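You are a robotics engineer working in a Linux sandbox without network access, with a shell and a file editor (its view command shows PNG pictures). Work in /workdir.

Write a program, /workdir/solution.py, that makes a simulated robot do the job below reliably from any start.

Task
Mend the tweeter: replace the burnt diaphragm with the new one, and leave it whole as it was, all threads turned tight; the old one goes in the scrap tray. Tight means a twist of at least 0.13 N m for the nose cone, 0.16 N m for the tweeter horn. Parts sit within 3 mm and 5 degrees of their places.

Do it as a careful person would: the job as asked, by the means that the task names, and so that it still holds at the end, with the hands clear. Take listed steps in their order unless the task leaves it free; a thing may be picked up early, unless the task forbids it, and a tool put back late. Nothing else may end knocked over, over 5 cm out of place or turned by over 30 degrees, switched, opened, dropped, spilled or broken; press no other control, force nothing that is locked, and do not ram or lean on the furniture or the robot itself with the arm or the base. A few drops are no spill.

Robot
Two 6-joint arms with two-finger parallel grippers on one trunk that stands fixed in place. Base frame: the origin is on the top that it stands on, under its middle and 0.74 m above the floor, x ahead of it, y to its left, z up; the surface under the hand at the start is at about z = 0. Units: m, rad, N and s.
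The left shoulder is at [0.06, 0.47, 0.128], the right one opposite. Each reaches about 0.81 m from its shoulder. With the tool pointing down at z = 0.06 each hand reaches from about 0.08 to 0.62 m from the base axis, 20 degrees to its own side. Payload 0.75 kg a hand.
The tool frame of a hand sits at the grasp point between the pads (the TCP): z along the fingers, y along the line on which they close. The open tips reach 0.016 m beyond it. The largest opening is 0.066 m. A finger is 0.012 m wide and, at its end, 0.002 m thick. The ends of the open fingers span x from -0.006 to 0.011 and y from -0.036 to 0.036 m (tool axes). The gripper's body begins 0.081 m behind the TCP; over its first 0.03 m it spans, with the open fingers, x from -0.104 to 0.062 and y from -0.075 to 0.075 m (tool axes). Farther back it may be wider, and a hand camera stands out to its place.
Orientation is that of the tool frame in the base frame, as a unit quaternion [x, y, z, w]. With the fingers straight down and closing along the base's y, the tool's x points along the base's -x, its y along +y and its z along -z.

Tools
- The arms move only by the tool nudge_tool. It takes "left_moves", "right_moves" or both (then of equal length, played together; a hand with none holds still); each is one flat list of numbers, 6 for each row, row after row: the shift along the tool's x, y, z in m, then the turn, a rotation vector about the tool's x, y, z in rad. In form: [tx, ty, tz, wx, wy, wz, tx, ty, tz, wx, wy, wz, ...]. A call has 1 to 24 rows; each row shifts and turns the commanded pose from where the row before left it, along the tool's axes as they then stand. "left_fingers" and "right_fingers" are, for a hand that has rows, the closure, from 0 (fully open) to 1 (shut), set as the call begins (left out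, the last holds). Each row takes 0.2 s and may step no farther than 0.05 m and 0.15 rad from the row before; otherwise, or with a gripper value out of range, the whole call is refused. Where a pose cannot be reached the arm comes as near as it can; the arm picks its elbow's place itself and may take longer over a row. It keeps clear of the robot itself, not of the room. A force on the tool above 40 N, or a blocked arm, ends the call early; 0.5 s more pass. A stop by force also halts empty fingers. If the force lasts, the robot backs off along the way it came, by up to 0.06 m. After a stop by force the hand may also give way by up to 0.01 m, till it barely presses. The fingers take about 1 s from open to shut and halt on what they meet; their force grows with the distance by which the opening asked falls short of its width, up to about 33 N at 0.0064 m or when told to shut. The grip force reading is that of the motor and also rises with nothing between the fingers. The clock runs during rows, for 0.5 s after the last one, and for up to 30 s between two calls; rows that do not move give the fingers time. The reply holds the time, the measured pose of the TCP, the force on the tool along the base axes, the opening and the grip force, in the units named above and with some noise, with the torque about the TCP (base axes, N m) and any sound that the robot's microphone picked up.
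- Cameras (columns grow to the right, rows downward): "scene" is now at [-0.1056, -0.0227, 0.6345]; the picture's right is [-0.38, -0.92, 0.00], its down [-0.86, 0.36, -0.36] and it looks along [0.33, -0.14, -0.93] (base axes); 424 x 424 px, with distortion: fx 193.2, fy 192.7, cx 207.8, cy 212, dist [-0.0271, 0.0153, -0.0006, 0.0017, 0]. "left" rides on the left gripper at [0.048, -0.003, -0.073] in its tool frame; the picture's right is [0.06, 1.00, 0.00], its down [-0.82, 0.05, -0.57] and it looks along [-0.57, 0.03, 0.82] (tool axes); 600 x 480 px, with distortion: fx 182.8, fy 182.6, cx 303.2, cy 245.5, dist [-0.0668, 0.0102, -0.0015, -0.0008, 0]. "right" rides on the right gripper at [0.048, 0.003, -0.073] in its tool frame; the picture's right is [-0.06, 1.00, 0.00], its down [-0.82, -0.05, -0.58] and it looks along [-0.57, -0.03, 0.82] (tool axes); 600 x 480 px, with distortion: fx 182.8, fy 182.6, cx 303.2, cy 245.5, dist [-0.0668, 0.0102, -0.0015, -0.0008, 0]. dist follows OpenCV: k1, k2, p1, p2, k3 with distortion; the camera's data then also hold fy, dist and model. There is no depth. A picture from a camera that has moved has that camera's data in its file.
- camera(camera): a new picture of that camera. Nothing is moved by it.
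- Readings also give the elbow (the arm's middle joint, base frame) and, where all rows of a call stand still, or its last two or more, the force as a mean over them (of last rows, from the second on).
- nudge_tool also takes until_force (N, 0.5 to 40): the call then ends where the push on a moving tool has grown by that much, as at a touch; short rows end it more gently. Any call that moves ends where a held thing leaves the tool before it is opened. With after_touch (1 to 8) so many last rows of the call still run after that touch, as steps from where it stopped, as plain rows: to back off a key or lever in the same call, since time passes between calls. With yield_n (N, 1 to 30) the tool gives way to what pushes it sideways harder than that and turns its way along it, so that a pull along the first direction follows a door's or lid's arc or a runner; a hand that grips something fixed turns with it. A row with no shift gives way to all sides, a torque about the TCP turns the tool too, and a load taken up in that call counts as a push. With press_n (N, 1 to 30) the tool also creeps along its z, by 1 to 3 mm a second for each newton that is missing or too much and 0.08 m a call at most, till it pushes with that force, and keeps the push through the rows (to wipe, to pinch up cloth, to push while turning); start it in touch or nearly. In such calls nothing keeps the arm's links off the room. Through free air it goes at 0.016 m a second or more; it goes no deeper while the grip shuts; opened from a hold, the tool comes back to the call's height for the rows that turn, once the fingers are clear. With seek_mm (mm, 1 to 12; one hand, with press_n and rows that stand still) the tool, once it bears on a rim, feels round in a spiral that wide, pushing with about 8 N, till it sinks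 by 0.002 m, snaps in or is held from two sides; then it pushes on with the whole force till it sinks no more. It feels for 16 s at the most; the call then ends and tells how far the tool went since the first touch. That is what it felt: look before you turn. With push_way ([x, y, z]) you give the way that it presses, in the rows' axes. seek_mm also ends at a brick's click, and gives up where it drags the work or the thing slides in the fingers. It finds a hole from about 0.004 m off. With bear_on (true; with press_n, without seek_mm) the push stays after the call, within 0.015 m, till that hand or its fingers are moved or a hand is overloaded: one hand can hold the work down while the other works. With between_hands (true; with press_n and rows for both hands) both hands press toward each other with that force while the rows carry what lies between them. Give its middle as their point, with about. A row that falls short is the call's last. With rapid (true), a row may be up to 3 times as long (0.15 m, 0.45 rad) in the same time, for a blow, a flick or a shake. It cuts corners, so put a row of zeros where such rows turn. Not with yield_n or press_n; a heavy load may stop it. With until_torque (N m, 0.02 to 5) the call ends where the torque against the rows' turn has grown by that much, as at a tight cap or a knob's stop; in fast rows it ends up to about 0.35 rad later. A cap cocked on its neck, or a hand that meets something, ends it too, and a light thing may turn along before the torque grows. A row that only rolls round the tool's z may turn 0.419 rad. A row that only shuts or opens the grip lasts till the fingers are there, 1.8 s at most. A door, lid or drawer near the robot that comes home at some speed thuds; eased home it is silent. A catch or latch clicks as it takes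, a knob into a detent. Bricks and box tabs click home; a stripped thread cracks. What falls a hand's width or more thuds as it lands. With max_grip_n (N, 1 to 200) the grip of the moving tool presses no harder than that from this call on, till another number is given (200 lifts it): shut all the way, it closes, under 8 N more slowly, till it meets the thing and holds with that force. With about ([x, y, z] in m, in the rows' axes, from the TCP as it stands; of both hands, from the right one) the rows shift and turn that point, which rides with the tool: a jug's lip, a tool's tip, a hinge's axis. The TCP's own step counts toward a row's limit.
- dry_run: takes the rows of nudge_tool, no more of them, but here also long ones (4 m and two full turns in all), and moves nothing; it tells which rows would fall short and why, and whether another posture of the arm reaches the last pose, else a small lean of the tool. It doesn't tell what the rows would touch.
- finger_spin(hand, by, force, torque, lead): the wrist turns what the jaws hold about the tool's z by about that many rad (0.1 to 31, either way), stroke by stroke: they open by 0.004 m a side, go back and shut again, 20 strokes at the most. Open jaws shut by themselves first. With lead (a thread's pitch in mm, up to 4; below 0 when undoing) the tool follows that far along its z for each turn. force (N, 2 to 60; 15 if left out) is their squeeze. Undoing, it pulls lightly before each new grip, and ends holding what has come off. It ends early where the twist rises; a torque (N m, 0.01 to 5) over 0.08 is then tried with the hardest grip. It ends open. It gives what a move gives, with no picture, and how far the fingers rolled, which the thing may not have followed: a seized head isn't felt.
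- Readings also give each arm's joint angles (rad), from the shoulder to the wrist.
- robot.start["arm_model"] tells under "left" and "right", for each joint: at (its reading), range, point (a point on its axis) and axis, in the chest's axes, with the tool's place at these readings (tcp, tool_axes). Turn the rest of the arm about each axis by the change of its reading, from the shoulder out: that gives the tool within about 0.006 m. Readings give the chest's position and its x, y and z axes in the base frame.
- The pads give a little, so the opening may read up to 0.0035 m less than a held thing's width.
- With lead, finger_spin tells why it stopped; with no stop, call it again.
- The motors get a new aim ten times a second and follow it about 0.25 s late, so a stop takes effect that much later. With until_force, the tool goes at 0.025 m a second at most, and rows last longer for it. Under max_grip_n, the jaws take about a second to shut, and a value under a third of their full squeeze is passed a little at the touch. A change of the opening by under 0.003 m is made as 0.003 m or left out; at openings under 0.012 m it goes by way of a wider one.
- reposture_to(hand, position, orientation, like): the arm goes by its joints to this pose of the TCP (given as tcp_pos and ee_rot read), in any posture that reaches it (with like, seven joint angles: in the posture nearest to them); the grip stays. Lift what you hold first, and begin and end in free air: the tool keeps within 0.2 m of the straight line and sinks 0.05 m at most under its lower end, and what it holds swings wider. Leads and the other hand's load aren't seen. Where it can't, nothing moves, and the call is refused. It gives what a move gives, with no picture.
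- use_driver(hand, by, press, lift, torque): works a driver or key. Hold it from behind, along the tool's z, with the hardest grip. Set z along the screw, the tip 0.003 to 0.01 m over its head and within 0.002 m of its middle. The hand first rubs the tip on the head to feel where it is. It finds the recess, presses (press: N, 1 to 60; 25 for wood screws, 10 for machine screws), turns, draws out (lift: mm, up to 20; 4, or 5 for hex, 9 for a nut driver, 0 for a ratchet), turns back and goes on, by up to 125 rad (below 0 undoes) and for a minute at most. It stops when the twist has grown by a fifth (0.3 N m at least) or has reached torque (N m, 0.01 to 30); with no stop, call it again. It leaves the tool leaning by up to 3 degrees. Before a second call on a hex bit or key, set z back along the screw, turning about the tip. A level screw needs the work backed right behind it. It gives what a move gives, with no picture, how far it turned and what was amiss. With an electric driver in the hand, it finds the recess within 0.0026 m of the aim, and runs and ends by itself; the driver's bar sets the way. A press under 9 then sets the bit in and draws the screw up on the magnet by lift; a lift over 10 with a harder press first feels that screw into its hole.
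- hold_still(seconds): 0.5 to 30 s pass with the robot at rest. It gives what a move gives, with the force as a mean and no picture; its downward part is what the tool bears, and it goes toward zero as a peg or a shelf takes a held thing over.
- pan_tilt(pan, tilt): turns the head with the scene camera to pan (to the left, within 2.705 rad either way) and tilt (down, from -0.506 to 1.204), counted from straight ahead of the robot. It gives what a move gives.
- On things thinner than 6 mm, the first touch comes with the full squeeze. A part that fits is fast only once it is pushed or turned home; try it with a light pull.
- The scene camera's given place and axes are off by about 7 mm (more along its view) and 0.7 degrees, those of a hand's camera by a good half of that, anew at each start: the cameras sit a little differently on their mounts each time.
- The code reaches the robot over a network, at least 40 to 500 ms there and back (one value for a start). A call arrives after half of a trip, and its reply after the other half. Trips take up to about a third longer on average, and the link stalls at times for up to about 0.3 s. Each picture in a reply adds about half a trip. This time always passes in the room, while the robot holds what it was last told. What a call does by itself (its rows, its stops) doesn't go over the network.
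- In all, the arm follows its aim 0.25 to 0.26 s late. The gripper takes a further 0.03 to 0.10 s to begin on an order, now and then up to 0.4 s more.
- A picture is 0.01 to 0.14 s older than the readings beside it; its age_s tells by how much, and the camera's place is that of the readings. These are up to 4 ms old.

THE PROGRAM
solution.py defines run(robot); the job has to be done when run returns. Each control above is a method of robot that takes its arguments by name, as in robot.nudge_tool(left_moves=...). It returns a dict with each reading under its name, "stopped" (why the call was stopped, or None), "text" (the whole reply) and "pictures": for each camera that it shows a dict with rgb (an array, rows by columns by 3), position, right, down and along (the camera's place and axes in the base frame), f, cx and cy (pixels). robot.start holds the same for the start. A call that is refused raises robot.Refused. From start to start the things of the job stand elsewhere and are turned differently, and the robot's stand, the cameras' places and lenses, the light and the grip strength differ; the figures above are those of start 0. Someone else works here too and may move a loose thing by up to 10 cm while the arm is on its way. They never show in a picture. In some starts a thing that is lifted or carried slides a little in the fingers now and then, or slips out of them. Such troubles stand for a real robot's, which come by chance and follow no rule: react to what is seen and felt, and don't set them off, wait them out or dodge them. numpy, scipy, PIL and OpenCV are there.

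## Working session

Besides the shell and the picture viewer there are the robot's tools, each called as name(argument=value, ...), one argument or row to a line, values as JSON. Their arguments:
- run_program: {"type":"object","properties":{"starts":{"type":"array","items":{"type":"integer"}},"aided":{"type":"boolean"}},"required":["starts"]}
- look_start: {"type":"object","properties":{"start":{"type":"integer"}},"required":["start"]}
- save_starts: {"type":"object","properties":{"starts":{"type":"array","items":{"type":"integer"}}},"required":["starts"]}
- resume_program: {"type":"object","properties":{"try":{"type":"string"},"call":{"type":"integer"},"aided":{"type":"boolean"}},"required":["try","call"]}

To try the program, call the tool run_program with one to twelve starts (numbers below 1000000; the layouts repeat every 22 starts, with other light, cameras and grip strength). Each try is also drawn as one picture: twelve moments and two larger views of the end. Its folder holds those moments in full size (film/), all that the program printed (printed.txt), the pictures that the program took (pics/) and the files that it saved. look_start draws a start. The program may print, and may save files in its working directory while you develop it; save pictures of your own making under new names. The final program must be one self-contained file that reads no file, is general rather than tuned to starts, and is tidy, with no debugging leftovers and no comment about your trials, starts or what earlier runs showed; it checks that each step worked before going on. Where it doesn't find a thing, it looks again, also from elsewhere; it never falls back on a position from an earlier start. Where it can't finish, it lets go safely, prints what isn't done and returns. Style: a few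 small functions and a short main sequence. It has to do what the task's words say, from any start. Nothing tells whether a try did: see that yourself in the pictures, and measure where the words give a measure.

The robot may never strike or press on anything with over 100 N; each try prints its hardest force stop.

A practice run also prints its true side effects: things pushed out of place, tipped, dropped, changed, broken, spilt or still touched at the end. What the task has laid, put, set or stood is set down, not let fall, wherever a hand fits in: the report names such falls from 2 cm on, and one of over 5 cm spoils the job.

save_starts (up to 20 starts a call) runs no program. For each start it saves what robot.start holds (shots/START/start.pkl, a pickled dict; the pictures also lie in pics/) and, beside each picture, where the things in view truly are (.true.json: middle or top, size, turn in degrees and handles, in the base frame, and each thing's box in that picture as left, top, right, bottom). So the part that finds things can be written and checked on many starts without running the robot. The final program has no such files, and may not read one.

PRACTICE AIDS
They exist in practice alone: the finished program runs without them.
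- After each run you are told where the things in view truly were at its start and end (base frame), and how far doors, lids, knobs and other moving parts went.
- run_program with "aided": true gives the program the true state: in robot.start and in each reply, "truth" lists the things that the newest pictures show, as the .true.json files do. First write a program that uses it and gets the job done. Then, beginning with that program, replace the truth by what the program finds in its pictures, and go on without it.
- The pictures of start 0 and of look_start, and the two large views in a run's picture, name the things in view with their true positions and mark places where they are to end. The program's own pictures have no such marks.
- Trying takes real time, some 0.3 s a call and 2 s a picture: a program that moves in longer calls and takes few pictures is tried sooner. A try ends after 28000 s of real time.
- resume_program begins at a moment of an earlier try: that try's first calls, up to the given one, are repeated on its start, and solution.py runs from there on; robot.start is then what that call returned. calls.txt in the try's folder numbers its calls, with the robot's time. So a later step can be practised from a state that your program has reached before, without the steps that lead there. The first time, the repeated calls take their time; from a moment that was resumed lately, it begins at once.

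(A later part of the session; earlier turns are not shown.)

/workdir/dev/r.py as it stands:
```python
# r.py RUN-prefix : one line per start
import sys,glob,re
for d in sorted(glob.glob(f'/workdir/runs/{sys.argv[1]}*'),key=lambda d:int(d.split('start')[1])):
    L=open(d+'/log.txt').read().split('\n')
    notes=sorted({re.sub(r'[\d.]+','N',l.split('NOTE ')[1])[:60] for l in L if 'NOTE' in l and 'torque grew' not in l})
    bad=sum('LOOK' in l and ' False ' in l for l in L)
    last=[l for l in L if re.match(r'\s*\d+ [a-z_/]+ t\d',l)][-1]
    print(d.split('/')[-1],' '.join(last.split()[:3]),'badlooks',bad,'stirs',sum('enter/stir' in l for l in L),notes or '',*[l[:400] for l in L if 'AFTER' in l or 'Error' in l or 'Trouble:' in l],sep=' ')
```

run_program(
  starts=[44,45,46,47,51,52,57,58,59,60,62,63],
  aided=true,
)

```text
start 44: the program ran to its end; ended at 909 s after 389 calls; force stops 0; side effects: none; picture: runs/025_start44/film.png
truly, at the start (base frame, m): tweeter magnet middle [0.16, -0.122, 0.037], turned -87.0 degrees; new diaphragm middle [0.166, 0.067, 0.016], turned 160.0 degrees; brass bush middle [0.16, -0.122, 0.06], turned -87.0 degrees; nose cone middle [0.16, -0.122, 0.082], turned -87.0 degrees; tweeter horn middle [0.16, -0.122, 0.067], turned -87.0 degrees; burnt diaphragm middle [0.16, -0.122, 0.047], turned -87.0 degrees; scrap top [0.123, -0.292, 0.004], turned -93.0 degrees; tweeter leaflet middle [0.395, -0.11, 0.133], turned -91.0 degrees; peg board middle [0.108, 0.173, 0.008], turned -102.0 degrees; scrap tray middle [0.123, -0.292, 0.014], turned -93.0 degrees
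truly, at the end (base frame, m): tweeter magnet middle [0.156, -0.132, 0.037], turned -98.0 degrees; new diaphragm middle [0.157, -0.132, 0.047], turned 91.0 degrees; nose cone middle [0.156, -0.132, 0.082], turned -30.0 degrees; tweeter horn middle [0.156, -0.132, 0.067], turned 122.0 degrees; burnt diaphragm middle [0.122, -0.293, 0.012], turned 20.0 degrees; scrap top [0.123, -0.292, 0.004], turned -93.0 degrees; blue t-shirt middle [0.368, 0.428, 0.044], its own corners (two of the hem, then the upper outer ends) [[0.36, 0.522, 0.003], [0.386, 0.418, 0.002], [0.239, 0.509, 0.012], [0.427, 0.497, 0.001]], the middle of its top edge [0.336, 0.318, 0.005], 12% lying open; scrap tray middle [0.123, -0.292, 0.014], turned -93.0 degrees; tweeter leaflet middle [0.395, -0.11, 0.133], turned -91.0 degrees; peg board middle [0.108, 0.173, 0.008], turned -102.0 degrees
The tweeter is mended.

start 45: the program ran to its end; ended at 953 s after 390 calls; force stops 0; side effects: none; picture: runs/025_start45/film.png
truly, at the start (base frame, m): tweeter magnet middle [0.163, -0.052, 0.037], turned -88.0 degrees; new diaphragm middle [0.089, 0.118, 0.016], turned 59.0 degrees; brass bush middle [0.163, -0.052, 0.06], turned -88.0 degrees; nose cone middle [0.163, -0.052, 0.082], turned -88.0 degrees; tweeter horn middle [0.163, -0.052, 0.067], turned -88.0 degrees; burnt diaphragm middle [0.163, -0.052, 0.047], turned -88.0 degrees; scrap top [0.18, -0.279, 0.004], turned -121.0 degrees; tweeter leaflet middle [0.393, -0.023, 0.133], turned -83.0 degrees; peg board middle [0.171, 0.165, 0.008], turned -94.0 degrees; scrap tray middle [0.18, -0.279, 0.014], turned -121.0 degrees
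truly, at the end (base frame, m): tweeter magnet middle [0.164, -0.068, 0.037], turned -92.0 degrees; new diaphragm middle [0.164, -0.067, 0.047], turned -21.0 degrees; nose cone middle [0.164, -0.068, 0.082], turned 168.0 degrees; tweeter horn middle [0.164, -0.068, 0.067], turned 134.0 degrees; burnt diaphragm middle [0.177, -0.281, 0.012], turned -9.0 degrees; scrap top [0.18, -0.279, 0.004], turned -121.0 degrees; blue t-shirt middle [0.368, 0.428, 0.044], its own corners (two of the hem, then the upper outer ends) [[0.36, 0.522, 0.003], [0.386, 0.418, 0.002], [0.239, 0.509, 0.012], [0.427, 0.497, 0.001]], the middle of its top edge [0.336, 0.318, 0.005], 12% lying open; scrap tray middle [0.18, -0.279, 0.014], turned -121.0 degrees; peg board middle [0.171, 0.165, 0.008], turned -94.0 degrees; tweeter leaflet middle [0.393, -0.023, 0.133], turned -83.0 degrees
The tweeter is mended.

start 46: the program ran to its end; ended at 878 s after 387 calls; force stops 0; side effects: none; picture: runs/025_start46/film.png
truly, at the start (base frame, m): tweeter magnet middle [0.151, -0.031, 0.037], turned -84.0 degrees; new diaphragm middle [0.219, 0.165, 0.016], turned 16.0 degrees; nose cone middle [0.151, -0.031, 0.082], turned -84.0 degrees; tweeter horn middle [0.151, -0.031, 0.067], turned -84.0 degrees; burnt diaphragm middle [0.151, -0.031, 0.047], turned -84.0 degrees; scrap top [0.136, -0.223, 0.004], turned -108.0 degrees; tweeter leaflet middle [0.388, 0.024, 0.133], turned -89.0 degrees; scrap tray middle [0.136, -0.223, 0.014], turned -108.0 degrees; peg board middle [0.171, 0.253, 0.008], turned -94.0 degrees
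truly, at the end (base frame, m): tweeter magnet middle [0.155, -0.04, 0.037], turned -85.0 degrees; new diaphragm middle [0.155, -0.04, 0.047], turned -16.0 degrees; nose cone middle [0.155, -0.04, 0.082], turned -70.0 degrees; tweeter horn middle [0.155, -0.04, 0.067], turned 141.0 degrees; burnt diaphragm middle [0.135, -0.223, 0.012], turned -129.0 degrees; scrap top [0.136, -0.223, 0.004], turned -108.0 degrees; blue t-shirt middle [0.367, 0.528, 0.044], its own corners (two of the hem, then the upper outer ends) [[0.359, 0.622, 0.003], [0.386, 0.518, 0.002], [0.239, 0.609, 0.012], [0.427, 0.597, 0.001]], the middle of its top edge [0.336, 0.418, 0.005], 12% lying open; peg board middle [0.171, 0.253, 0.008], turned -94.0 degrees; scrap tray middle [0.136, -0.223, 0.014], turned -108.0 degrees; tweeter leaflet middle [0.388, 0.024, 0.133], turned -89.0 degrees
The tweeter is mended.

start 47: the program ran to its end; ended at 1000 s after 407 calls; force stops 0; side effects: none; picture: runs/025_start47/film.png
truly, at the start (base frame, m): tweeter magnet middle [0.165, -0.072, 0.037], turned -102.0 degrees; new diaphragm middle [0.174, 0.121, 0.016], turned 0.0 degrees; nose cone middle [0.165, -0.072, 0.082], turned -102.0 degrees; tweeter horn middle [0.165, -0.072, 0.067], turned -102.0 degrees; scrap top [0.202, -0.316, 0.004], turned -97.0 degrees; blue t-shirt middle [0.368, 0.428, 0.044], its own corners (two of the hem, then the upper outer ends) [[0.36, 0.522, 0.003], [0.386, 0.418, 0.002], [0.239, 0.509, 0.012], [0.427, 0.497, 0.001]], the middle of its top edge [0.336, 0.318, 0.005], 12% lying open; scrap tray middle [0.202, -0.316, 0.014], turned -97.0 degrees; tweeter leaflet middle [0.384, -0.036, 0.133], turned -87.0 degrees
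truly, at the end (base frame, m): tweeter magnet middle [0.162, -0.089, 0.037], turned -104.0 degrees; new diaphragm middle [0.162, -0.088, 0.047], turned -57.0 degrees; nose cone middle [0.162, -0.089, 0.082], turned 154.0 degrees; tweeter horn middle [0.162, -0.089, 0.067], turned 124.0 degrees; burnt diaphragm middle [0.201, -0.316, 0.012], turned -32.0 degrees; scrap top [0.202, -0.316, 0.004], turned -97.0 degrees; blue t-shirt middle [0.368, 0.428, 0.044], its own corners (two of the hem, then the upper outer ends) [[0.36, 0.522, 0.003], [0.386, 0.418, 0.002], [0.239, 0.509, 0.012], [0.427, 0.497, 0.001]], the middle of its top edge [0.336, 0.318, 0.005], 12% lying open; scrap tray middle [0.202, -0.316, 0.014], turned -97.0 degrees; peg board middle [0.115, 0.171, 0.008], turned -94.0 degrees; tweeter leaflet middle [0.384, -0.036, 0.133], turned -87.0 degrees
The tweeter is mended.

start 51: the program ran to its end; ended at 942 s after 406 calls; force stops 0; side effects: none; picture: runs/025_start51/film.png
truly, at the start (base frame, m): tweeter magnet middle [0.152, -0.129, 0.037], turned -82.0 degrees; new diaphragm middle [0.104, 0.121, 0.016], turned -163.0 degrees; nose cone middle [0.152, -0.129, 0.082], turned -82.0 degrees; tweeter horn middle [0.152, -0.129, 0.067], turned -82.0 degrees; scrap top [0.115, -0.304, 0.004], turned -94.0 degrees; tweeter leaflet middle [0.392, -0.12, 0.133], turned -97.0 degrees; peg board middle [0.103, 0.167, 0.008], turned -89.0 degrees; scrap tray middle [0.115, -0.304, 0.014], turned -94.0 degrees
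truly, at the end (base frame, m): tweeter magnet middle [0.151, -0.143, 0.037], turned -81.0 degrees; new diaphragm middle [0.15, -0.142, 0.047], turned 96.0 degrees; nose cone middle [0.151, -0.143, 0.082], turned 153.0 degrees; tweeter horn middle [0.151, -0.143, 0.067], turned 139.0 degrees; burnt diaphragm middle [0.114, -0.302, 0.012], turned 27.0 degrees; scrap top [0.115, -0.304, 0.004], turned -94.0 degrees; blue t-shirt middle [0.368, 0.428, 0.044], its own corners (two of the hem, then the upper outer ends) [[0.36, 0.522, 0.003], [0.386, 0.418, 0.002], [0.239, 0.509, 0.012], [0.427, 0.497, 0.001]], the middle of its top edge [0.336, 0.318, 0.005], 12% lying open; scrap tray middle [0.115, -0.304, 0.014], turned -94.0 degrees; tweeter leaflet middle [0.392, -0.12, 0.133], turned -97.0 degrees; peg board middle [0.103, 0.167, 0.008], turned -89.0 degrees
The tweeter is mended.

start 52: the program ran to its end; ended at 1106 s after 402 calls; force stops 0; side effects: none; picture: runs/025_start52/film.png
truly, at the start (base frame, m): tweeter magnet middle [0.156, -0.005, 0.037], turned -54.0 degrees; new diaphragm middle [0.096, 0.162, 0.014], turned -38.0 degrees; nose cone middle [0.156, -0.005, 0.082], turned -54.0 degrees; tweeter horn middle [0.156, -0.005, 0.067], turned -54.0 degrees; scrap top [0.169, -0.228, 0.004], turned -110.0 degrees; tweeter leaflet middle [0.393, 0.044, 0.133], turned -91.0 degrees; scrap tray middle [0.169, -0.228, 0.014], turned -110.0 degrees; peg board middle [0.162, 0.252, 0.008], turned -104.0 degrees
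truly, at the end (base frame, m): tweeter magnet middle [0.153, -0.012, 0.037], turned -54.0 degrees; new diaphragm middle [0.152, -0.013, 0.047], turned -105.0 degrees; nose cone middle [0.153, -0.012, 0.082], turned -157.0 degrees; tweeter horn middle [0.153, -0.012, 0.067], turned 141.0 degrees; burnt diaphragm middle [0.167, -0.227, 0.012], turned 20.0 degrees; scrap top [0.169, -0.228, 0.004], turned -110.0 degrees; blue t-shirt middle [0.368, 0.528, 0.044], its own corners (two of the hem, then the upper outer ends) [[0.36, 0.622, 0.003], [0.386, 0.518, 0.002], [0.239, 0.609, 0.012], [0.427, 0.597, 0.001]], the middle of its top edge [0.336, 0.418, 0.005], 12% lying open; peg board middle [0.162, 0.252, 0.008], turned -104.0 degrees; scrap tray middle [0.169, -0.228, 0.014], turned -110.0 degrees; tweeter leaflet middle [0.393, 0.044, 0.133], turned -91.0 degrees
The tweeter is mended.

start 57: the program ran to its end; ended at 859 s after 393 calls; force stops 0; side effects: none; picture: runs/025_start57/film.png
truly, at the start (base frame, m): tweeter magnet middle [0.16, -0.053, 0.037], turned -82.0 degrees; new diaphragm middle [0.103, 0.13, 0.016], turned -36.0 degrees; brass bush middle [0.16, -0.053, 0.06], turned -82.0 degrees; nose cone middle [0.16, -0.053, 0.082], turned -82.0 degrees; tweeter horn middle [0.16, -0.053, 0.067], turned -82.0 degrees; burnt diaphragm middle [0.16, -0.053, 0.047], turned -82.0 degrees; scrap top [0.193, -0.274, 0.004], turned -112.0 degrees; tweeter leaflet middle [0.399, -0.068, 0.133], turned -91.0 degrees; scrap tray middle [0.193, -0.274, 0.014], turned -112.0 degrees; peg board middle [0.161, 0.192, 0.008], turned -67.0 degrees
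truly, at the end (base frame, m): tweeter magnet middle [0.158, -0.058, 0.037], turned -82.0 degrees; new diaphragm middle [0.158, -0.058, 0.047], turned -105.0 degrees; nose cone middle [0.158, -0.058, 0.082], turned 172.0 degrees; tweeter horn middle [0.158, -0.058, 0.067], turned 142.0 degrees; burnt diaphragm middle [0.19, -0.275, 0.012], turned -2.0 degrees; scrap top [0.193, -0.274, 0.004], turned -112.0 degrees; blue t-shirt middle [0.367, 0.428, 0.044], its own corners (two of the hem, then the upper outer ends) [[0.359, 0.522, 0.003], [0.386, 0.418, 0.002], [0.239, 0.509, 0.012], [0.427, 0.497, 0.001]], the middle of its top edge [0.336, 0.318, 0.005], 12% lying open; scrap tray middle [0.193, -0.274, 0.014], turned -112.0 degrees; peg board middle [0.161, 0.192, 0.008], turned -67.0 degrees; tweeter leaflet middle [0.399, -0.068, 0.133], turned -91.0 degrees
The tweeter is mended.

start 58: the program ran to its end; ended at 351 s after 149 calls; force stops 1, the hardest at 45 N; side effects: none; picture: runs/025_start58/film.png
truly, at the start (base frame, m): tweeter magnet middle [0.144, -0.003, 0.037], turned -109.0 degrees; new diaphragm middle [0.157, 0.193, 0.016], turned 150.0 degrees; brass bush middle [0.144, -0.003, 0.06], turned -109.0 degrees; nose cone middle [0.144, -0.003, 0.082], turned -109.0 degrees; tweeter horn middle [0.144, -0.003, 0.067], turned -109.0 degrees; burnt diaphragm middle [0.144, -0.003, 0.047], turned -109.0 degrees; scrap top [0.21, -0.234, 0.004], turned -117.0 degrees; tweeter leaflet middle [0.407, -0.035, 0.133], turned -91.0 degrees; scrap tray middle [0.21, -0.234, 0.014], turned -117.0 degrees; peg board middle [0.111, 0.249, 0.008], turned -96.0 degrees
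truly, at the end (base frame, m): tweeter magnet middle [0.139, -0.008, 0.037], turned -105.0 degrees; new diaphragm middle [0.157, 0.193, 0.016], turned 150.0 degrees; nose cone middle [0.139, -0.008, 0.082], turned -105.0 degrees; tweeter horn middle [0.338, -0.142, 0.028], turned 10.0 degrees; burnt diaphragm middle [0.139, -0.008, 0.047], turned -105.0 degrees; scrap top [0.204, -0.264, 0.004], turned -111.0 degrees; tweeter leaflet middle [0.444, -0.039, 0.133], turned -83.0 degrees; scrap tray middle [0.204, -0.264, 0.014], turned -111.0 degrees; blue t-shirt middle [0.368, 0.528, 0.044], its own corners (two of the hem, then the upper outer ends) [[0.36, 0.622, 0.003], [0.386, 0.518, 0.002], [0.239, 0.609, 0.012], [0.427, 0.597, 0.001]], the middle of its top edge [0.336, 0.418, 0.005], 12% lying open; peg board middle [0.111, 0.249, 0.008], turned -96.0 degrees
Trouble with the horn: it has slipped out of the fingers.
Trouble with the horn: it could not be picked up.
Trouble with the horn: stopped in row 3 (right hand): the force on the tool passed its limit at 45 N (the readings are from after the stop); the commanded pose is now the measured one.
Trouble with the horn: it could not be picked up.
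Stopped: the horn could not be dealt with.
Not done: take off the horn, take off the nose cone, take off the bush, scrap the burnt diaphragm, fit the new diaphragm, fit the bush, fit the nose cone, fit the horn.
CRASH 'centre'

start 59: the program ran to its end; ended at 919 s after 388 calls; force stops 0; side effects: none; picture: runs/025_start59/film.png
truly, at the start (base frame, m): tweeter magnet middle [0.139, -0.022, 0.037], turned -78.0 degrees; new diaphragm middle [0.181, 0.228, 0.016], turned -3.0 degrees; nose cone middle [0.139, -0.022, 0.082], turned -78.0 degrees; tweeter horn middle [0.139, -0.022, 0.067], turned -78.0 degrees; scrap top [0.205, -0.218, 0.004], turned -123.0 degrees; tweeter leaflet middle [0.401, 0.068, 0.133], turned -91.0 degrees; scrap tray middle [0.205, -0.218, 0.014], turned -123.0 degrees; peg board middle [0.15, 0.223, 0.008], turned -60.0 degrees; blue t-shirt middle [0.368, 0.528, 0.044], its own corners (two of the hem, then the upper outer ends) [[0.36, 0.622, 0.003], [0.386, 0.518, 0.002], [0.239, 0.609, 0.012], [0.427, 0.597, 0.001]], the middle of its top edge [0.336, 0.418, 0.005], 12% lying open
truly, at the end (base frame, m): tweeter magnet middle [0.139, -0.024, 0.037], turned -79.0 degrees; new diaphragm middle [0.139, -0.024, 0.047], turned 58.0 degrees; nose cone middle [0.139, -0.024, 0.082], turned -167.0 degrees; tweeter horn middle [0.139, -0.024, 0.067], turned 145.0 degrees; burnt diaphragm middle [0.202, -0.218, 0.012], turned -7.0 degrees; scrap top [0.205, -0.217, 0.004], turned -123.0 degrees; blue t-shirt middle [0.368, 0.528, 0.044], its own corners (two of the hem, then the upper outer ends) [[0.36, 0.622, 0.003], [0.386, 0.518, 0.002], [0.239, 0.609, 0.012], [0.427, 0.597, 0.001]], the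 middle of its top edge [0.336, 0.418, 0.005], 12% lying open; scrap tray middle [0.205, -0.217, 0.014], turned -123.0 degrees; peg board middle [0.15, 0.223, 0.008], turned -60.0 degrees; tweeter leaflet middle [0.401, 0.068, 0.133], turned -91.0 degrees
The tweeter is mended.

start 60: the program ran to its end; ended at 814 s after 370 calls; force stops 0; side effects: none; picture: runs/025_start60/film.png
truly, at the start (base frame, m): tweeter magnet middle [0.182, -0.057, 0.037], turned -83.0 degrees; new diaphragm middle [0.139, 0.149, 0.014], turned 85.0 degrees; nose cone middle [0.182, -0.057, 0.082], turned -83.0 degrees; tweeter horn middle [0.182, -0.057, 0.067], turned -83.0 degrees; scrap top [0.14, -0.255, 0.004], turned -61.0 degrees; tweeter leaflet middle [0.393, -0.021, 0.133], turned -86.0 degrees; scrap tray middle [0.14, -0.255, 0.014], turned -61.0 degrees; peg board middle [0.14, 0.257, 0.008], turned -82.0 degrees
truly, at the end (base frame, m): tweeter magnet middle [0.179, -0.063, 0.037], turned -81.0 degrees; new diaphragm middle [0.18, -0.063, 0.048], turned 18.0 degrees; brass bush middle [0.18, -0.062, 0.061], turned 177.0 degrees; nose cone middle [0.459, -0.325, 0.016], turned -180.0 degrees; tweeter horn middle [0.319, -0.387, 0.027], turned -80.0 degrees; burnt diaphragm middle [0.142, -0.256, 0.012], turned 13.0 degrees; scrap top [0.14, -0.255, 0.004], turned -61.0 degrees; blue t-shirt middle [0.368, 0.528, 0.044], its own corners (two of the hem, then the upper outer ends) [[0.36, 0.622, 0.003], [0.386, 0.518, 0.002], [0.239, 0.609, 0.012], [0.427, 0.597, 0.001]], the middle of its top edge [0.336, 0.418, 0.005], 12% lying open; scrap tray middle [0.14, -0.255, 0.014], turned -61.0 degrees; peg board middle [0.139, 0.258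, 0.008], turned -82.0 degrees; tweeter leaflet middle [0.393, -0.021, 0.133], turned -86.0 degrees
Trouble with the nose cone: it could not be picked up.
Trouble with the nose cone: it could not be picked up.
Trouble with the nose cone: it could not be picked up.
Trouble with the nose cone: it could not be picked up.
Stopped: the nose cone could not be dealt with.
Not done: fit the nose cone, fit the horn.

start 62: the program ran to its end; ended at 911 s after 416 calls; force stops 0; side effects: none; picture: runs/025_start62/film.png
truly, at the start (base frame, m): tweeter magnet middle [0.148, 0.011, 0.037], turned -71.0 degrees; new diaphragm middle [0.145, 0.246, 0.016], turned -103.0 degrees; nose cone middle [0.148, 0.011, 0.082], turned -71.0 degrees; tweeter horn middle [0.148, 0.011, 0.067], turned -71.0 degrees; scrap top [0.13, -0.226, 0.004], turned -69.0 degrees; tweeter leaflet middle [0.403, 0.117, 0.133], turned -91.0 degrees; peg board middle [0.136, 0.246, 0.008], turned -91.0 degrees; scrap tray middle [0.13, -0.226, 0.014], turned -69.0 degrees; blue t-shirt middle [0.368, 0.528, 0.044], its own corners (two of the hem, then the upper outer ends) [[0.36, 0.622, 0.003], [0.386, 0.518, 0.002], [0.239, 0.609, 0.012], [0.427, 0.597, 0.001]], the middle of its top edge [0.336, 0.418, 0.005], 12% lying open
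truly, at the end (base frame, m): tweeter magnet middle [0.142, -0.001, 0.037], turned -68.0 degrees; new diaphragm middle [0.142, 0.0, 0.047], turned -37.0 degrees; nose cone middle [0.142, -0.001, 0.082], turned 9.0 degrees; tweeter horn middle [0.142, -0.001, 0.067], turned 158.0 degrees; burnt diaphragm middle [0.129, -0.222, 0.012], turned -129.0 degrees; scrap top [0.13, -0.226, 0.004], turned -69.0 degrees; blue t-shirt middle [0.368, 0.528, 0.044], its own corners (two of the hem, then the upper outer ends) [[0.36, 0.622, 0.003], [0.386, 0.518, 0.002], [0.239, 0.609, 0.012], [0.427, 0.597, 0.001]], the middle of its top edge [0.336, 0.418, 0.005], 12% lying open; peg board middle [0.136, 0.246, 0.008], turned -91.0 degrees; scrap tray middle [0.13, -0.226, 0.014], turned -69.0 degrees; tweeter leaflet middle [0.403, 0.117, 0.133], turned -91.0 degrees
The tweeter is mended.

start 63: the program ran to its end; ended at 1130 s after 422 calls; force stops 0; side effects: none; picture: runs/025_start63/film.png
truly, at the start (base frame, m): tweeter magnet middle [0.18, -0.027, 0.037], turned -112.0 degrees; new diaphragm middle [0.164, 0.153, 0.016], turned -134.0 degrees; nose cone middle [0.18, -0.027, 0.082], turned -112.0 degrees; tweeter horn middle [0.18, -0.027, 0.067], turned -112.0 degrees; burnt diaphragm middle [0.18, -0.027, 0.047], turned -112.0 degrees; scrap top [0.147, -0.22, 0.004], turned -113.0 degrees; tweeter leaflet middle [0.391, 0.072, 0.133], turned -92.0 degrees; peg board middle [0.166, 0.247, 0.008], turned -90.0 degrees; scrap tray middle [0.147, -0.22, 0.014], turned -113.0 degrees
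truly, at the end (base frame, m): tweeter magnet middle [0.181, -0.038, 0.037], turned -109.0 degrees; new diaphragm middle [0.181, -0.037, 0.047], turned 178.0 degrees; nose cone middle [0.181, -0.038, 0.082], turned -28.0 degrees; tweeter horn middle [0.181, -0.038, 0.067], turned 59.0 degrees; burnt diaphragm middle [0.145, -0.218, 0.012], turned -150.0 degrees; scrap top [0.147, -0.22, 0.004], turned -113.0 degrees; blue t-shirt middle [0.368, 0.528, 0.044], its own corners (two of the hem, then the upper outer ends) [[0.36, 0.622, 0.003], [0.386, 0.518, 0.002], [0.239, 0.609, 0.012], [0.427, 0.597, 0.001]], the middle of its top edge [0.336, 0.418, 0.005], 12% lying open; peg board middle [0.167, 0.247, 0.008], turned -90.0 degrees; scrap tray middle [0.147, -0.22, 0.014], turned -113.0 degrees; tweeter leaflet middle [0.391, 0.072, 0.133], turned -92.0 degrees
The tweeter is mended.
```

```bash
cd /workdir && cat dev/v.py; python3 dev/r.py 025 | cut -c1-200; grep -n "PRINT" runs/025_start58/log.txt | cut -c1-250; grep -v "FIT" runs/025_start58/log.txt | sed -n '28,60p' | cut -c1-260
```

```text
# v.py RUN            : list pictures;  v.py RUN cols scale x0,y0,x1,y1 call...  -> pics/m.png (call_ = no overlay)
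import pickle, glob, sys
exec(''.join(open('/workdir/dev/'+f).read() for f in ('p1.py','p2.py','p3.py')))
sys.path.insert(0,'/workdir/dev')
from vis0 import draw, mont
def folder(run): return sorted(glob.glob(f'/workdir/runs/{run}') or glob.glob(f'/workdir/runs/{run}*'))[0]
def tape(run):
    f=open(folder(run)+'/tape.pkl','rb'); out=[(None,None,pickle.load(f))]
    while True:
        try: out.append(pickle.load(f))
        except EOFError: return out
def marks(run): return {m['call']:m for m in pickle.load(open(folder(run)+'/marks.pkl','rb'))}
def picture(calls,m,hide=True):
    p=calls[m['call']][2]['pictures'][m['side']]; pic=Picture(dict(p,rgb=cv2.imdecode(p['rgb'],1))); pic.camera=m['tool']@m['X']; pic.m=m
    for uv in np.split(pic.project(apply(m['tool'], finger_model(m['width'])[0][:, 2])), 2) if hide else []:
        pic.hide(np.vstack([uv, 9 * uv[0] - 8 * uv[5], 9 * uv[-1] - 8 * uv[9]]))
    return pic
def crop(pic,box,sc,pts=(),gamma=.75,label=None):
    im=(255*(pic.data['rgb']/255.)**gamma).astype(np.uint8); x0,y0,x1,y1=map(int,box)
    im=cv2.copyMakeBorder(im,200,200,200,200,0)[y0+200:y1+200,x0+200:x1+200]
    out=draw(dict(rgb=im),[],sc)
    for u,col in zip(pts,[(0,255,0),(255,0,255),(255,255,0),(0,0,255)]*5): draw(None,np.reshape(u,(-1,2))-[x0,y0],sc,col,out)
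    cv2.putText(out,label or f"{pic.m['call']} {pic.m['tag'][-24:]}",(3,14),0,.45,(0,255,255),1); return out
if __name__=='__main__':
    M=marks(sys.argv[1])
    if len(sys.argv)==2: print([(k,m['tag']) for k,m in M.items()]); sys.exit()
    C=tape(sys.argv[1])
    mont([crop(picture(C,M[int(k.strip('_'))]),sys.argv[4].split(','),float(sys.argv[3]),M[int(k)]['uv'] if not k.endswith('_') else ()) for k in sys.argv[5:]],int(sys.argv[2]))
025_start44 387 rest/travel/settle t908 badlooks 0 stirs 5  389 AFTER tweeter magnet [156 -132 37] t0; new diaphragm [157 -132 47] t0; brass bush [156 -131 60] t0; nose cone [156 -132 82] t0; tweeter 
025_start45 388 rest/travel/settle t951 badlooks 0 stirs 6  390 AFTER tweeter magnet [164 -68 37] t0; new diaphragm [164 -67 47] t0; brass bush [164 -68 60] t0; nose cone [164 -68 82] t0; tweeter horn
025_start46 385 rest/travel/settle t877 badlooks 0 stirs 4  387 AFTER tweeter magnet [155 -40 37] t0; new diaphragm [155 -40 47] t0; nose cone [155 -40 82] t0; tweeter horn [155 -40 67] t0; burnt diap
025_start47 405 rest/travel/settle t998 badlooks 0 stirs 4  407 AFTER tweeter magnet [162 -89 37] t0; new diaphragm [162 -88 47] t0; nose cone [162 -89 82] t0; tweeter horn [162 -89 67] t0; burnt diap
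025_start51 404 rest/travel/settle t940 badlooks 1 stirs 5  406 AFTER tweeter magnet [151 -143 37] t0; new diaphragm [150 -142 47] t0; nose cone [151 -143 82] t0; tweeter horn [151 -143 67] t0; burnt 
025_start52 400 rest/travel/settle t1103 badlooks 0 stirs 4  402 AFTER tweeter magnet [153 -12 37] t0; new diaphragm [152 -13 47] t0; nose cone [153 -12 82] t0; tweeter horn [153 -12 67] t0; burnt dia
025_start57 391 rest/travel/settle t857 badlooks 0 stirs 4  393 AFTER tweeter magnet [158 -58 37] t0; new diaphragm [158 -58 47] t0; brass bush [158 -58 60] t0; nose cone [158 -58 82] t0; tweeter horn
025_start58 149 let_go/travel/settle t350 badlooks 0 stirs 0 ['heard: thud stopped in row N (right hand): the held thing le', 'stops so far: N, the hardest at N N', 'stops so far: N, the hardest at N 
025_start59 386 rest/travel/settle t917 badlooks 0 stirs 6  388 AFTER tweeter magnet [139 -24 37] t0; new diaphragm [139 -24 47] t0; nose cone [139 -24 82] t0; tweeter horn [139 -24 67] t0; burnt diap
025_start60 368 rest/travel/settle t812 badlooks 0 stirs 2  370 AFTER tweeter magnet [179 -63 37] t0; new diaphragm [180 -63 48] t0; nose cone [459 -325 16] t0; tweeter horn [319 -387 27] t0; burnt di
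025_start62 414 rest/travel/settle t909 badlooks 0 stirs 8  416 AFTER tweeter magnet [142 -1 37] t0; new diaphragm [142 0 47] t0; nose cone [142 -1 82] t0; tweeter horn [142 -1 67] t0; burnt diaphragm
025_start63 420 rest/travel/settle t1128 badlooks 0 stirs 6  422 AFTER tweeter magnet [181 -38 37] t0; new diaphragm [181 -37 47] t0; nose cone [181 -38 82] t0; tweeter horn [181 -38 67] t0; burnt dia
66: 58 PRINT Trouble with the horn: it has slipped out of the fingers. tweeter magnet [139 -8 37] t0; tweeter horn [215 -134 39] t46;
101: 88 PRINT Trouble with the horn: it could not be picked up. tweeter magnet [139 -8 37] t0; tweeter horn [215 -134 39] t46;
137:118 PRINT Trouble with the horn: stopped in row 3 (right hand): the force on the tool passed its limit at 45 N (the readings are from after the stop); the commanded pose is now the measured one. tweeter magnet [139 -8 37] t0; tweeter horn [338 -1
171:146 PRINT Trouble with the horn: it could not be picked up. tweeter magnet [139 -8 37] t0; tweeter horn [338 -142 28] t90;
175:149 PRINT Stopped: the horn could not be dealt with. tweeter magnet [139 -8 37] t0; tweeter horn [338 -142 28] t90;
184:    if not k: log('PRINT', *a, *[f"{t['name']} {fmt(mm(t['centre']))} t{t.get('tilt')};" for t in TAPE.truth if 'magnet' in t['name'] or t['name'].split()[-1] in a[0]])
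 33 regrip/grip_on_tweeter/grip t76 r tcp [0.1 -0.8 81.7] lag [0.5 -0.7 -0.2] tilt [0.1 -0.3] q6 2.827 F [0.7 4.8 -0.4] Tz 0.03 w 55.2 32.8 TRUE horn [0 0 42] y325 t0 my-109  
 34 take_off/unscrew/roll t80 r foot [-2 -1.9 42.6] lag [-2.1 -2 -0.4] tilt [0.1 -0.9] q6 -2.831 F [-2.1 -2 0] Tz -0.1 w 55 32.8 TRUE horn [0 0 43] y288 t0 my-107  
 35 unscrew/regrip/open t82 r tcp [-2.4 0.4 83.1] lag [-2 0.5 -0.2] tilt [-0.1 -0.1] q6 -2.848 F [-0.1 4.4 0.7] Tz -0.07 w 66 0 TRUE horn [0 0 43] y288 t0 my-107  
 36 unscrew/regrip/roll t85 r tcp [-1.8 0.2 83.4] lag [-1.4 0.3 0.1] tilt [0 -0.2] q6 2.838 F [-0.1 1.7 -0.6] Tz 0.07 w 66 0 TRUE horn [0 0 43] y288 t0 my-107  
 37   LOOK unscrew/regrip/grip_on_tweeter True tweeter moved [-1.7 -1.7] yaw 75.3 sag -1.9 lean [0.5 -1.4] tcp [-0.1 1.9 84] 
 38 regrip/grip_on_tweeter/settle t89 r tcp [0.9 0 86.7] lag [0.9 0 2] tilt [-0.1 0] q6 2.834 F [-0.1 -1.5 -1.1] Tz 0.01 w 66 0.1 TRUE horn [0 0 43] y288 t0 my-107  
 39 regrip/grip_on_tweeter/settle t93 r tcp [-0.6 0 84.1] lag [-0.6 0 -0.6] tilt [-0.2 0] q6 2.836 F [-0.2 0.1 -1] Tz 0.01 w 66 0.1 TRUE horn [0 0 43] y288 t0 my-107  
 40 regrip/grip_on_tweeter/grip t95 r tcp [0.1 -0.1 84.1] lag [0.7 -0.1 0] tilt [-0.1 0] q6 2.836 F [-1 -3.5 -0.6] Tz -0.02 w 55.4 33.1 TRUE horn [0 0 43] y288 t0 my-107  
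 41 take_off/unscrew/roll t98 r foot [-2.4 -1.4 43.3] lag [-1.6 -1.2 -0.8] tilt [-0.3 -0.4] q6 -2.838 F [-0.4 1.4 3.1] Tz -0.1 w 55.4 32.8 TRUE horn [0 0 44] y252 t0 my-106  
 42 unscrew/regrip/open t100 r tcp [-1.7 -0.4 85] lag [-1.1 -0.4 -0.5] tilt [0 -0.1] q6 -2.843 F [0 1.1 -0.4] Tz -0.03 w 66 0.1 TRUE horn [0 0 44] y252 t0 my-106  
 43 unscrew/regrip/roll t104 r tcp [-1.1 0.6 85.2] lag [-0.5 0.6 -0.3] tilt [0 0.2] q6 2.834 F [1 4.1 -0.5] Tz 0.05 w 66 0.1 TRUE horn [0 0 44] y252 t0 my-106  
 44   LOOK unscrew/regrip/grip_on_tweeter True tweeter moved [-1.4 -1.1] yaw 76.6 sag -2.1 lean [0.6 -1.3] tcp [0.3 1.8 85] 
 45 regrip/grip_on_tweeter/settle t108 r tcp [-0.3 -0.2 85.1] lag [-0.3 -0.2 -1] tilt [0 0.1] q6 2.836 F [0.4 0.8 -0.1] Tz 0.01 w 66 0 TRUE horn [0 0 44] y252 t0 my-106  
 46 regrip/grip_on_tweeter/grip t110 r tcp [0 -1.4 85.4] lag [0.3 -1.2 0.3] tilt [0.1 -0.2] q6 2.836 F [0.1 0 0.4] Tz -0.01 w 55.4 33.3 TRUE horn [0 0 44] y252 t0 my-106  
 47 take_off/unscrew/roll t114 r foot [-1.4 -1 44.6] lag [-1.8 -1.7 -0.6] tilt [-0.1 -0.6] q6 -2.836 F [-0.7 -2.3 -3] Tz -0.06 w 55.2 33.1 TRUE horn [0 1 45] y216 t1 my-105  
 48   LOOK take_off/unscrew/comes_up True tweeter moved [-2.1 -1.5] yaw 77 sag -1.9 lean [0.6 -1.3] foot [0.6 0.5 44.8] TRUE horn [0 0 45] y217 t1 my-105
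 49 unscrew/comes_up/glide t116 r foot [-0.1 0.1 50.4] lag [-0.2 2.2 -4.7] tilt [-0.1 -0.3] q6 -2.841 F [1.6 8.7 -2.8] Tz -0.04 w 55.2 32.5 TRUE horn [0 0 51] y217 t1 my-105  
 50   LOOK take_off/unscrew/comes_up True tweeter moved [0 0.2] yaw 77.2 sag -1.7 lean [0.6 -1.3] foot [-0.2 -0.1 50.6] TRUE horn [0 0 51] y217 t1 my-105
 51 move/take_off/glide t118 r foot [0.8 -1.2 62.8] lag [0.1 -3.1 -10.3] tilt [0 -0.4] q6 -2.841 F [0.4 -0.1 -5.2] Tz 0 w 55.2 32.8 TRUE horn [0 -1 63] y217 t0 my-105  
 52 move/take_off/glide t120 r foot [0.1 -1.5 77.5] lag [1.2 -3.8 -8.3] tilt [0 0.1] q6 -2.841 F [-0.5 -0.1 -5.9] Tz 0.04 w 55.2 32.9 TRUE horn [0 -1 78] y217 t1 my-105  
 53 move/take_off/glide t122 r foot [0.5 0.6 89.8] lag [1.7 -2.9 -8.9] tilt [0 0.1] q6 -2.841 F [0.7 0.1 -5.6] Tz 0.02 w 55.2 33 TRUE horn [0 1 90] y217 t1 my-105  
 54 move/take_off/glide t124 r foot [0.4 0.3 101.7] lag [2 -2.7 -9.6] tilt [0 0.1] q6 -2.841 F [0.2 -1 -5.7] Tz 0.01 w 55.2 33 TRUE horn [0 0 102] y217 t1 my-105  
 55 move/take_off/glide t126 r foot [0.3 0.2 114.5] lag [2.3 -2.4 -9.3] tilt [0 -0.1] q6 -2.841 F [0.5 0.2 -5.8] Tz 0.03 w 55.2 33.3 TRUE horn [0 0 114] y217 t1 my-105  
 56   LOOK mend/move/take_off True tweeter moved [0.5 -0.1] yaw 77.1 sag -1.3 lean [0.6 -1.4] foot [-0.1 0.4 114.8] TRUE horn [0 0 115] y217 t1 my-105
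 57 move/take_off/roll t129 r foot [-1.6 0.1 117] lag [2.9 -1.5 -7.1] tilt [0.3 0.5] q6 1.379 F [1.2 6.3 -2.3] Tz 0.06 w 55.2 32.8 TRUE horn [-3 -1 117] y335 t1 my-105  
 58 move/park/travel t132 r foot [85.2 -107.9 129.7] lag [0 0 0] tilt [-0.3 0.5] q6 1.248 F [1 0.9 0.5] Tz 0 w 0 19.9 TRUE horn [76 -126 12] y327 t46 my-105 STOP stopped in row 9 (right hand): the held thing left the tool; the commanded pose is now the measure
 58 PRINT Trouble with the horn: it has slipped out of the fingers. tweeter magnet [139 -8 37] t0; tweeter horn [215 -134 39] t46;
 59 move/let_go/open t134 r tcp [86.8 -108.9 171.2] lag [-0.1 -0.4 0.1] tilt [-0.3 0.4] q6 1.248 F [-0.9 -1.5 -1.1] Tz 0 w 66 0.1 TRUE horn [76 -126 12] y327 t46 my-105  
 60 move/let_go/travel t136 r tcp [87.8 -110 171.4] lag [1 -1.1 0.2] tilt [-0.1 0.2] q6 1.6 F [-0.3 -1.5 -0.7] Tz 0.08 w 66 0.1 TRUE horn [76 -126 12] y327 t46 my-105  
 61 let_go/travel/settle t140 r tcp [86.8 -108.7 170.2] lag [0 0.2 -1] tilt [-0.2 -0.2] q6 1.607 F [0.1 -0.5 -0.9] Tz 0 w 66 0 TRUE horn [76 -126 12] y327 t46 my-105  
 62 take_again/pick_up/open t141 r tcp [86.8 -108.7 170.2] lag [0 0 0] tilt [-0.2 -0.2] q6 1.607 F [0.6 -0.1 -0.6] Tz -0.01 w 66 0.1 TRUE horn [76 -126 12] y327 t46 my-105  
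 63 pick_up/viewpoints/travel t143 r tcp [87.5 -107.5 140] lag [2.3 0.4 6] tilt [0.3 0.6] q6 1.607 F [1 0.1 2.1] Tz 0.03 w 66 0.1 TRUE horn [76 -126 12] y327 t46 my-105  
 64 viewpoints/travel/settle t146 r tcp [86 -107.6 134.3] lag [0.8 0.3 0.3] tilt [0.1 0] q6 1.613 F [1.4 1.6 -1.3] Tz 0 w 66 0 TRUE horn [76 -126 12] y327 t46 my-105  
```

View /workdir/runs/025_start58/film.png

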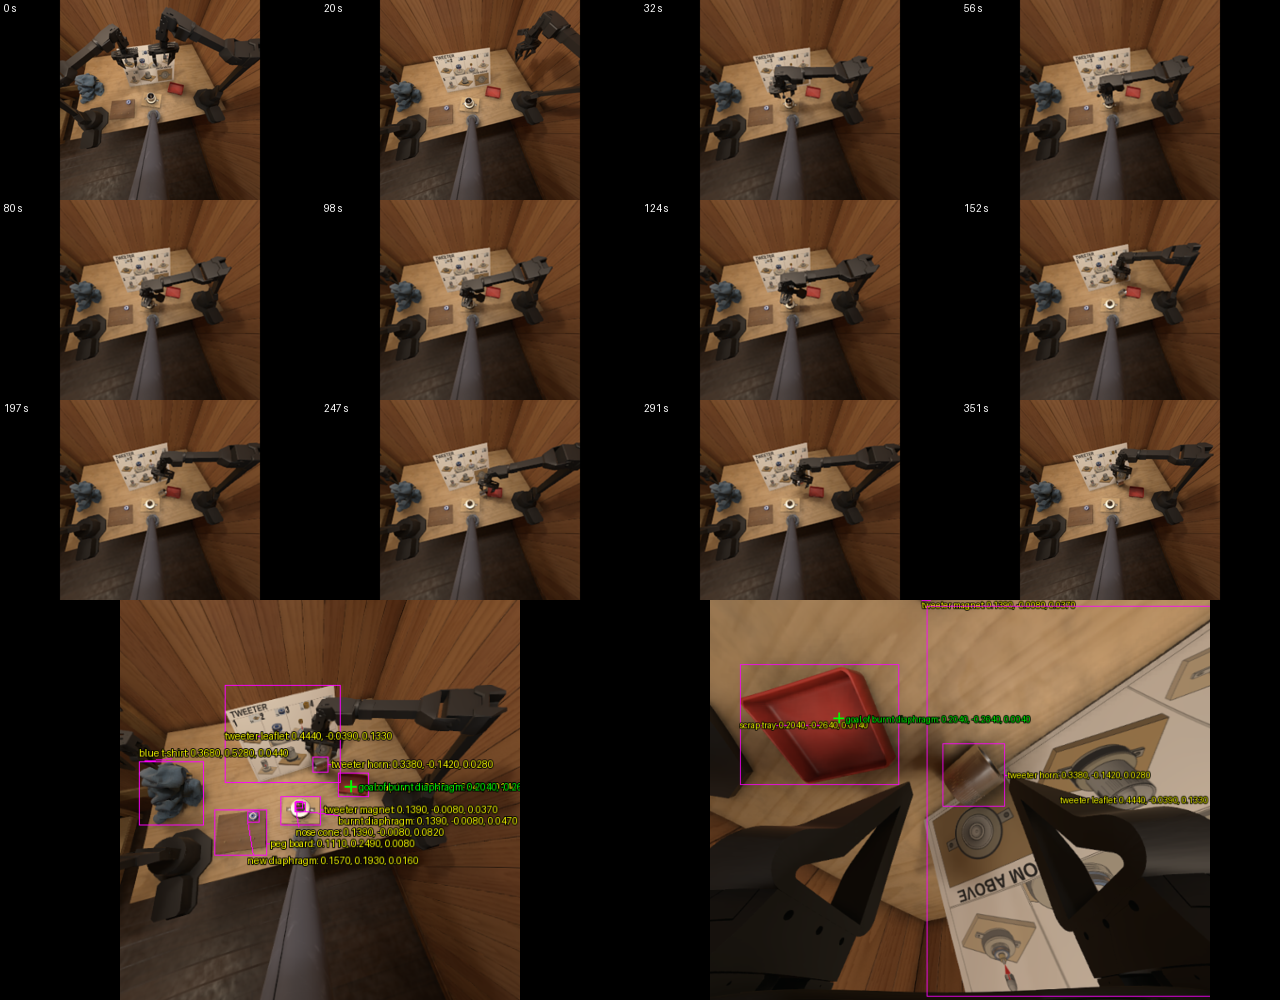

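```bash
cd /workdir && grep -n "PRINT" runs/025_start60/log.txt | cut -c1-200;  grep -v "FIT\|LOOK" runs/025_start60/log.txt | awk '$1>=262 && $1<=300' | cut -c1-200; python3 dev/v.py 025_start60 | tr ')' '\n' | tail -25 | tr '\n' ' '
```

```text
330:298 PRINT Trouble with the nose cone: it could not be picked up. tweeter magnet [179 -63 37] t0; nose cone [451 -326 16] t0;
351:323 PRINT Trouble with the nose cone: it could not be picked up. tweeter magnet [179 -63 37] t0; nose cone [459 -325 16] t0;
366:342 PRINT Trouble with the nose cone: it could not be picked up. tweeter magnet [179 -63 37] t0; nose cone [459 -325 16] t0;
381:361 PRINT Trouble with the nose cone: it could not be picked up. tweeter magnet [179 -63 37] t0; nose cone [459 -325 16] t0;
385:364 PRINT Stopped: the nose cone could not be dealt with. tweeter magnet [179 -63 37] t0; nose cone [459 -325 16] t0;
386:364 PRINT Not done: fit the nose cone, fit the horn. tweeter magnet [179 -63 37] t0; nose cone [459 -325 16] t0; tweeter horn [319 -387 27] t0;
262 put_on/enter/settle t591 r foot [0.5 0.2 79] lag [0.4 0.2 0] tilt [0 0] q6 1.63 F [1.4 -0.9 -1.1] Tz 0 w 13.9 33.1 TRUE bush [2 0 78.5] y259 t2 my-81  
264 put_on/enter/stir t597 r foot [-0.6 1.1 70.1] lag [-0.6 1 0.1] tilt [0 0.3] q6 1.632 F [-0.1 0.3 -0.4] Tz 0 w 13.9 33.6 TRUE bush [1 1 69.5] y259 t2 my-81  
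266 put_on/slide_home/glide t598 r foot [-0.7 -0.7 59.8] lag [-0.5 1.1 4.1] tilt [-0.2 -0.5] q6 1.632 F [-0.7 -4.3 0.5] Tz 0.04 w 13.9 33.1 TRUE bush [0 -1 59.5] y259 t2 my-81  
267 put_on/slide_home/stir t603 r foot [-1.4 0 57.2] lag [-0.7 0.7 0.2] tilt [0.2 0.1] q6 1.642 F [-0.1 -0.1 -0.3] Tz -0.07 w 13.8 32.7 TRUE bush [0 0 56.5] y258 t2 my-81  
268 put_on/slide_home/stir t608 r foot [-1 1.2 55.5] lag [0.2 1.1 3.5] tilt [0.3 0.4] q6 1.656 F [0.3 -0.6 3.4] Tz -0.11 w 13.8 32.8 TRUE bush [0 1 55.5] y258 t1 my-81  
269 move/put_on/open t610 r tcp [-0.8 0.9 75.1] lag [0.2 1.1 3.4] tilt [0.3 0.4] q6 1.655 F [0.5 -1.2 0.7] Tz -0.05 w 31.8 0.1 TRUE bush [1 1 55.5] y258 t0 my-81  
270 move/put_on/glide t612 r tcp [-1.6 0.7 104.5] lag [-3.2 -1.4 -6.7] tilt [-0.2 0] q6 1.644 F [-0.3 0.9 -3.1] Tz -0.07 w 31.8 0 TRUE bush [1 1 55.5] y258 t0 my-81  
271   RISE bush 0.1 TRUE bush [1 1 55.5] y258 t0 my-81
272 move/pick_up/open t614 r tcp [-2 1.2 105.8] lag [-3.3 -1.1 -5.7] tilt [-0.2 0] q6 1.644 F [-0.8 1.9 -2.8] Tz -0.06 w 35.8 0.1 TRUE bush [1 1 55.5] y258 t0 my-81  
273 pick_up/viewpoints/travel t620 r tcp [121.5 -356.5 127.4] lag [-6.8 0.5 -2.6] tilt [-0.6 0.9] q6 0.007 F [-4.4 0.8 -1.1] Tz -0.07 w 35.8 0 TRUE bush [1 1 55.5] y258 t0 my-81  
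274 pick_up/viewpoints/travel t621 r tcp [211.6 -340.6 112.1] lag [-2 1.4 0.1] tilt [-0.1 0.9] q6 0.005 F [-0.3 0.2 1] Tz 0.01 w 35.8 0.1 TRUE bush [1 1 55.5] y258 t0 my-81  
275 viewpoints/travel/settle t625 r tcp [210.3 -340.7 107.4] lag [-3.3 1.3 -4.6] tilt [-0.8 0.8] q6 0.005 F [0.7 0.3 -1] Tz 0.01 w 35.8 0.1 TRUE bush [1 1 55.5] y258 t0 my-81  
277 pick_up/viewpoints/travel t626 r tcp [213.3 -341.7 125] lag [-0.3 0.3 3] tilt [0.1 0.5] q6 0.009 F [0.6 -0.8 1.1] Tz 0.06 w 35.8 0 TRUE bush [1 1 55.5] y258 t0 my-81  
278 viewpoints/travel/settle t630 r tcp [213.5 -341.7 122.3] lag [-0.1 0.3 0.3] tilt [0 0.3] q6 0.01 F [2.9 0.9 0.9] Tz 0.01 w 35.8 0 TRUE bush [1 1 55.5] y258 t0 my-81  
280 move/pick_up/settle t634 r tcp [212.1 -343.5 57] lag [0.5 0.5 0.3] tilt [0 0.4] q6 0.01 F [1.7 0.1 -0.2] Tz -0.06 w 35.8 0.1 TRUE bush [1 1 55.5] y258 t0 my-81  
281 move/pick_up/glide t637 r tcp [212.5 -344.2 15.8] lag [4 -0.4 5.8] tilt [0 -0.3] q6 0.012 F [-0.5 -0.7 1.1] Tz 0.06 w 35.8 0.2 TRUE bush [1 1 55.5] y258 t0 my-81  
282 pick_up/grip_loose/grip t638 r tcp [211.2 -345.3 14.9] lag [2.7 -1.5 4.9] tilt [-0.1 -0.5] q6 0.021 F [-1.1 -0.9 1.1] Tz 0.03 w 0 25.3 TRUE bush [1 1 55.5] y258 t0 my-81  
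283 move/pick_up/open t641 r tcp [210.7 -345.8 14.4] lag [2.2 -2 4.4] tilt [-0.3 -0.6] q6 0.023 F [-1.1 -1.2 0.9] Tz 0.04 w 36 0.1 TRUE bush [1 1 55.5] y258 t0 my-81  
284 pick_up/viewpoints/travel t643 r tcp [208.2 -319.3 129.2] lag [-1.1 -1.9 -2.8] tilt [-0.6 -0.6] q6 0.017 F [1.5 -0.5 -3.8] Tz -0.01 w 36 0.1 TRUE bush [1 1 55.5] y258 t0 my-81  
285 viewpoints/travel/settle t646 r tcp [209 -317.6 131.7] lag [-0.3 -0.2 -0.3] tilt [0 -0.5] q6 0.021 F [2 0.7 0] Tz -0.01 w 36 0 TRUE bush [1 1 55.5] y258 t0 my-81  
287 pick_up/viewpoints/travel t648 r tcp [217 -365.6 131.7] lag [-1 1.1 -0.3] tilt [-0.2 0.3] q6 0.014 F [-0.3 0.7 -1.1] Tz -0.04 w 36 0.2 TRUE bush [1 1 55.5] y258 t0 my-81  
288 viewpoints/travel/settle t652 r tcp [217 -365.9 132] lag [-1 0.8 0] tilt [0.1 0.3] q6 0.012 F [0.8 0.6 0] Tz 0.02 w 36 0 TRUE bush [1 1 55.5] y258 t0 my-81  
290 move/pick_up/settle t656 r tcp [243.5 -261.8 56.3] lag [-0.1 -1.8 -0.4] tilt [-0.2 -0.3] q6 0.283 F [0.2 0.1 -0.7] Tz -0.03 w 36 0 TRUE bush [1 1 55.5] y258 t0 my-81  
291 move/pick_up/settle t660 r tcp [243.7 -259.1 56.9] lag [0.1 0.9 0.2] tilt [-0.1 -0.3] q6 0.288 F [0.4 0.7 0.4] Tz -0.03 w 36 0.1 TRUE bush [1 1 55.5] y258 t0 my-81  
292 move/pick_up/settle t663 r tcp [244.2 -260.4 55.9] lag [0.6 -0.4 -0.8] tilt [0.2 0.1] q6 0.279 F [2.5 1 -0.2] Tz -0.02 w 36 0.1 TRUE bush [1 1 55.5] y258 t0 my-81  
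293 move/pick_up/glide t666 r tcp [243.6 -260.1 16.5] lag [2.9 0.6 7.2] tilt [-0.2 -0.1] q6 0.281 F [0.4 -0.4 2.4] Tz 0.05 w 36 0.2 TRUE bush [1 1 55.5] y258 t0 my-81  
294 pick_up/grip_loose/grip t668 r tcp [242.8 -260.9 15] lag [2.1 -0.2 5.7] tilt [-0.5 -0.3] q6 0.284 F [-1.6 -1.2 0.8] Tz 0.04 w 0 26.1 TRUE bush [1 1 55.5] y258 t0 my-81  
295 move/pick_up/open t669 r tcp [242.6 -260.9 14.8] lag [1.9 -0.2 5.5] tilt [-0.5 -0.3] q6 0.284 F [-0.3 -1 1.1] Tz 0.08 w 36 0 TRUE bush [1 1 55.5] y258 t0 my-81  
296 pick_up/viewpoints/travel t672 r tcp [215.8 -339.9 152.2] lag [2.2 2.1 0.2] tilt [-0.1 0.2] q6 0.019 F [6.1 1.8 0.1] Tz -0.06 w 36 0.1 TRUE bush [1 1 55.5] y258 t0 my-81  
297 viewpoints/travel/settle t675 r tcp [212.6 -341.4 152.3] lag [-1 0.6 0.3] tilt [-0.1 0.2] q6 0.016 F [0.2 0.6 -0.4] Tz -0.06 w 36 0.1 TRUE bush [1 1 55.5] y258 t0 my-81  
298 PRINT Trouble with the nose cone: it could not be picked up. tweeter magnet [179 -63 37] t0; nose cone [451 -326 16] t0;
299 move/let_go/open t677 r tcp [212.7 -341.4 152.4] lag [0.1 0 0.1] tilt [0.1 0.2] q6 0.016 F [0 1.8 -1.4] Tz -0.08 w 36 0.2 TRUE bush [1 1 55.5] y258 t0 my-81  
300 move/let_go/travel t678 r tcp [212.7 -341.5 152.5] lag [0 -0.1 0.1] tilt [0.1 0.2] q6 0.016 F [-0.2 0.8 0.3] Tz -0.03 w 36 0 TRUE bush [1 1 55.5] y258 t0 my-81  
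, (260, 'put_on/approach/look' , (263, 'put_on/enter/look' , (265, 'put_on/enter/look' , (271, 'move/put_on/look' , (276, 'mend/move/pick_up' , (279, 'mend/move/pick_up' , (286, 'mend/move/pick_up' , (289, 'mend/move/pick_up' , (298, 'mend/move/pick_up' , (305, 'mend/move/pick_up' , (308, 'mend/move/pick_up' , (311, 'mend/move/pick_up' , (314, 'mend/move/pick_up' , (323, 'mend/move/pick_up' , (330, 'mend/move/pick_up' , (333, 'mend/move/pick_up' , (336, 'mend/move/pick_up' , (339, 'mend/move/pick_up' , (342, 'mend/move/pick_up' , (349, 'mend/move/pick_up' , (352, 'mend/move/pick_up' , (355, 'mend/move/pick_up' , (358, 'mend/move/pick_up' , (361, 'mend/move/pick_up' ] 
```

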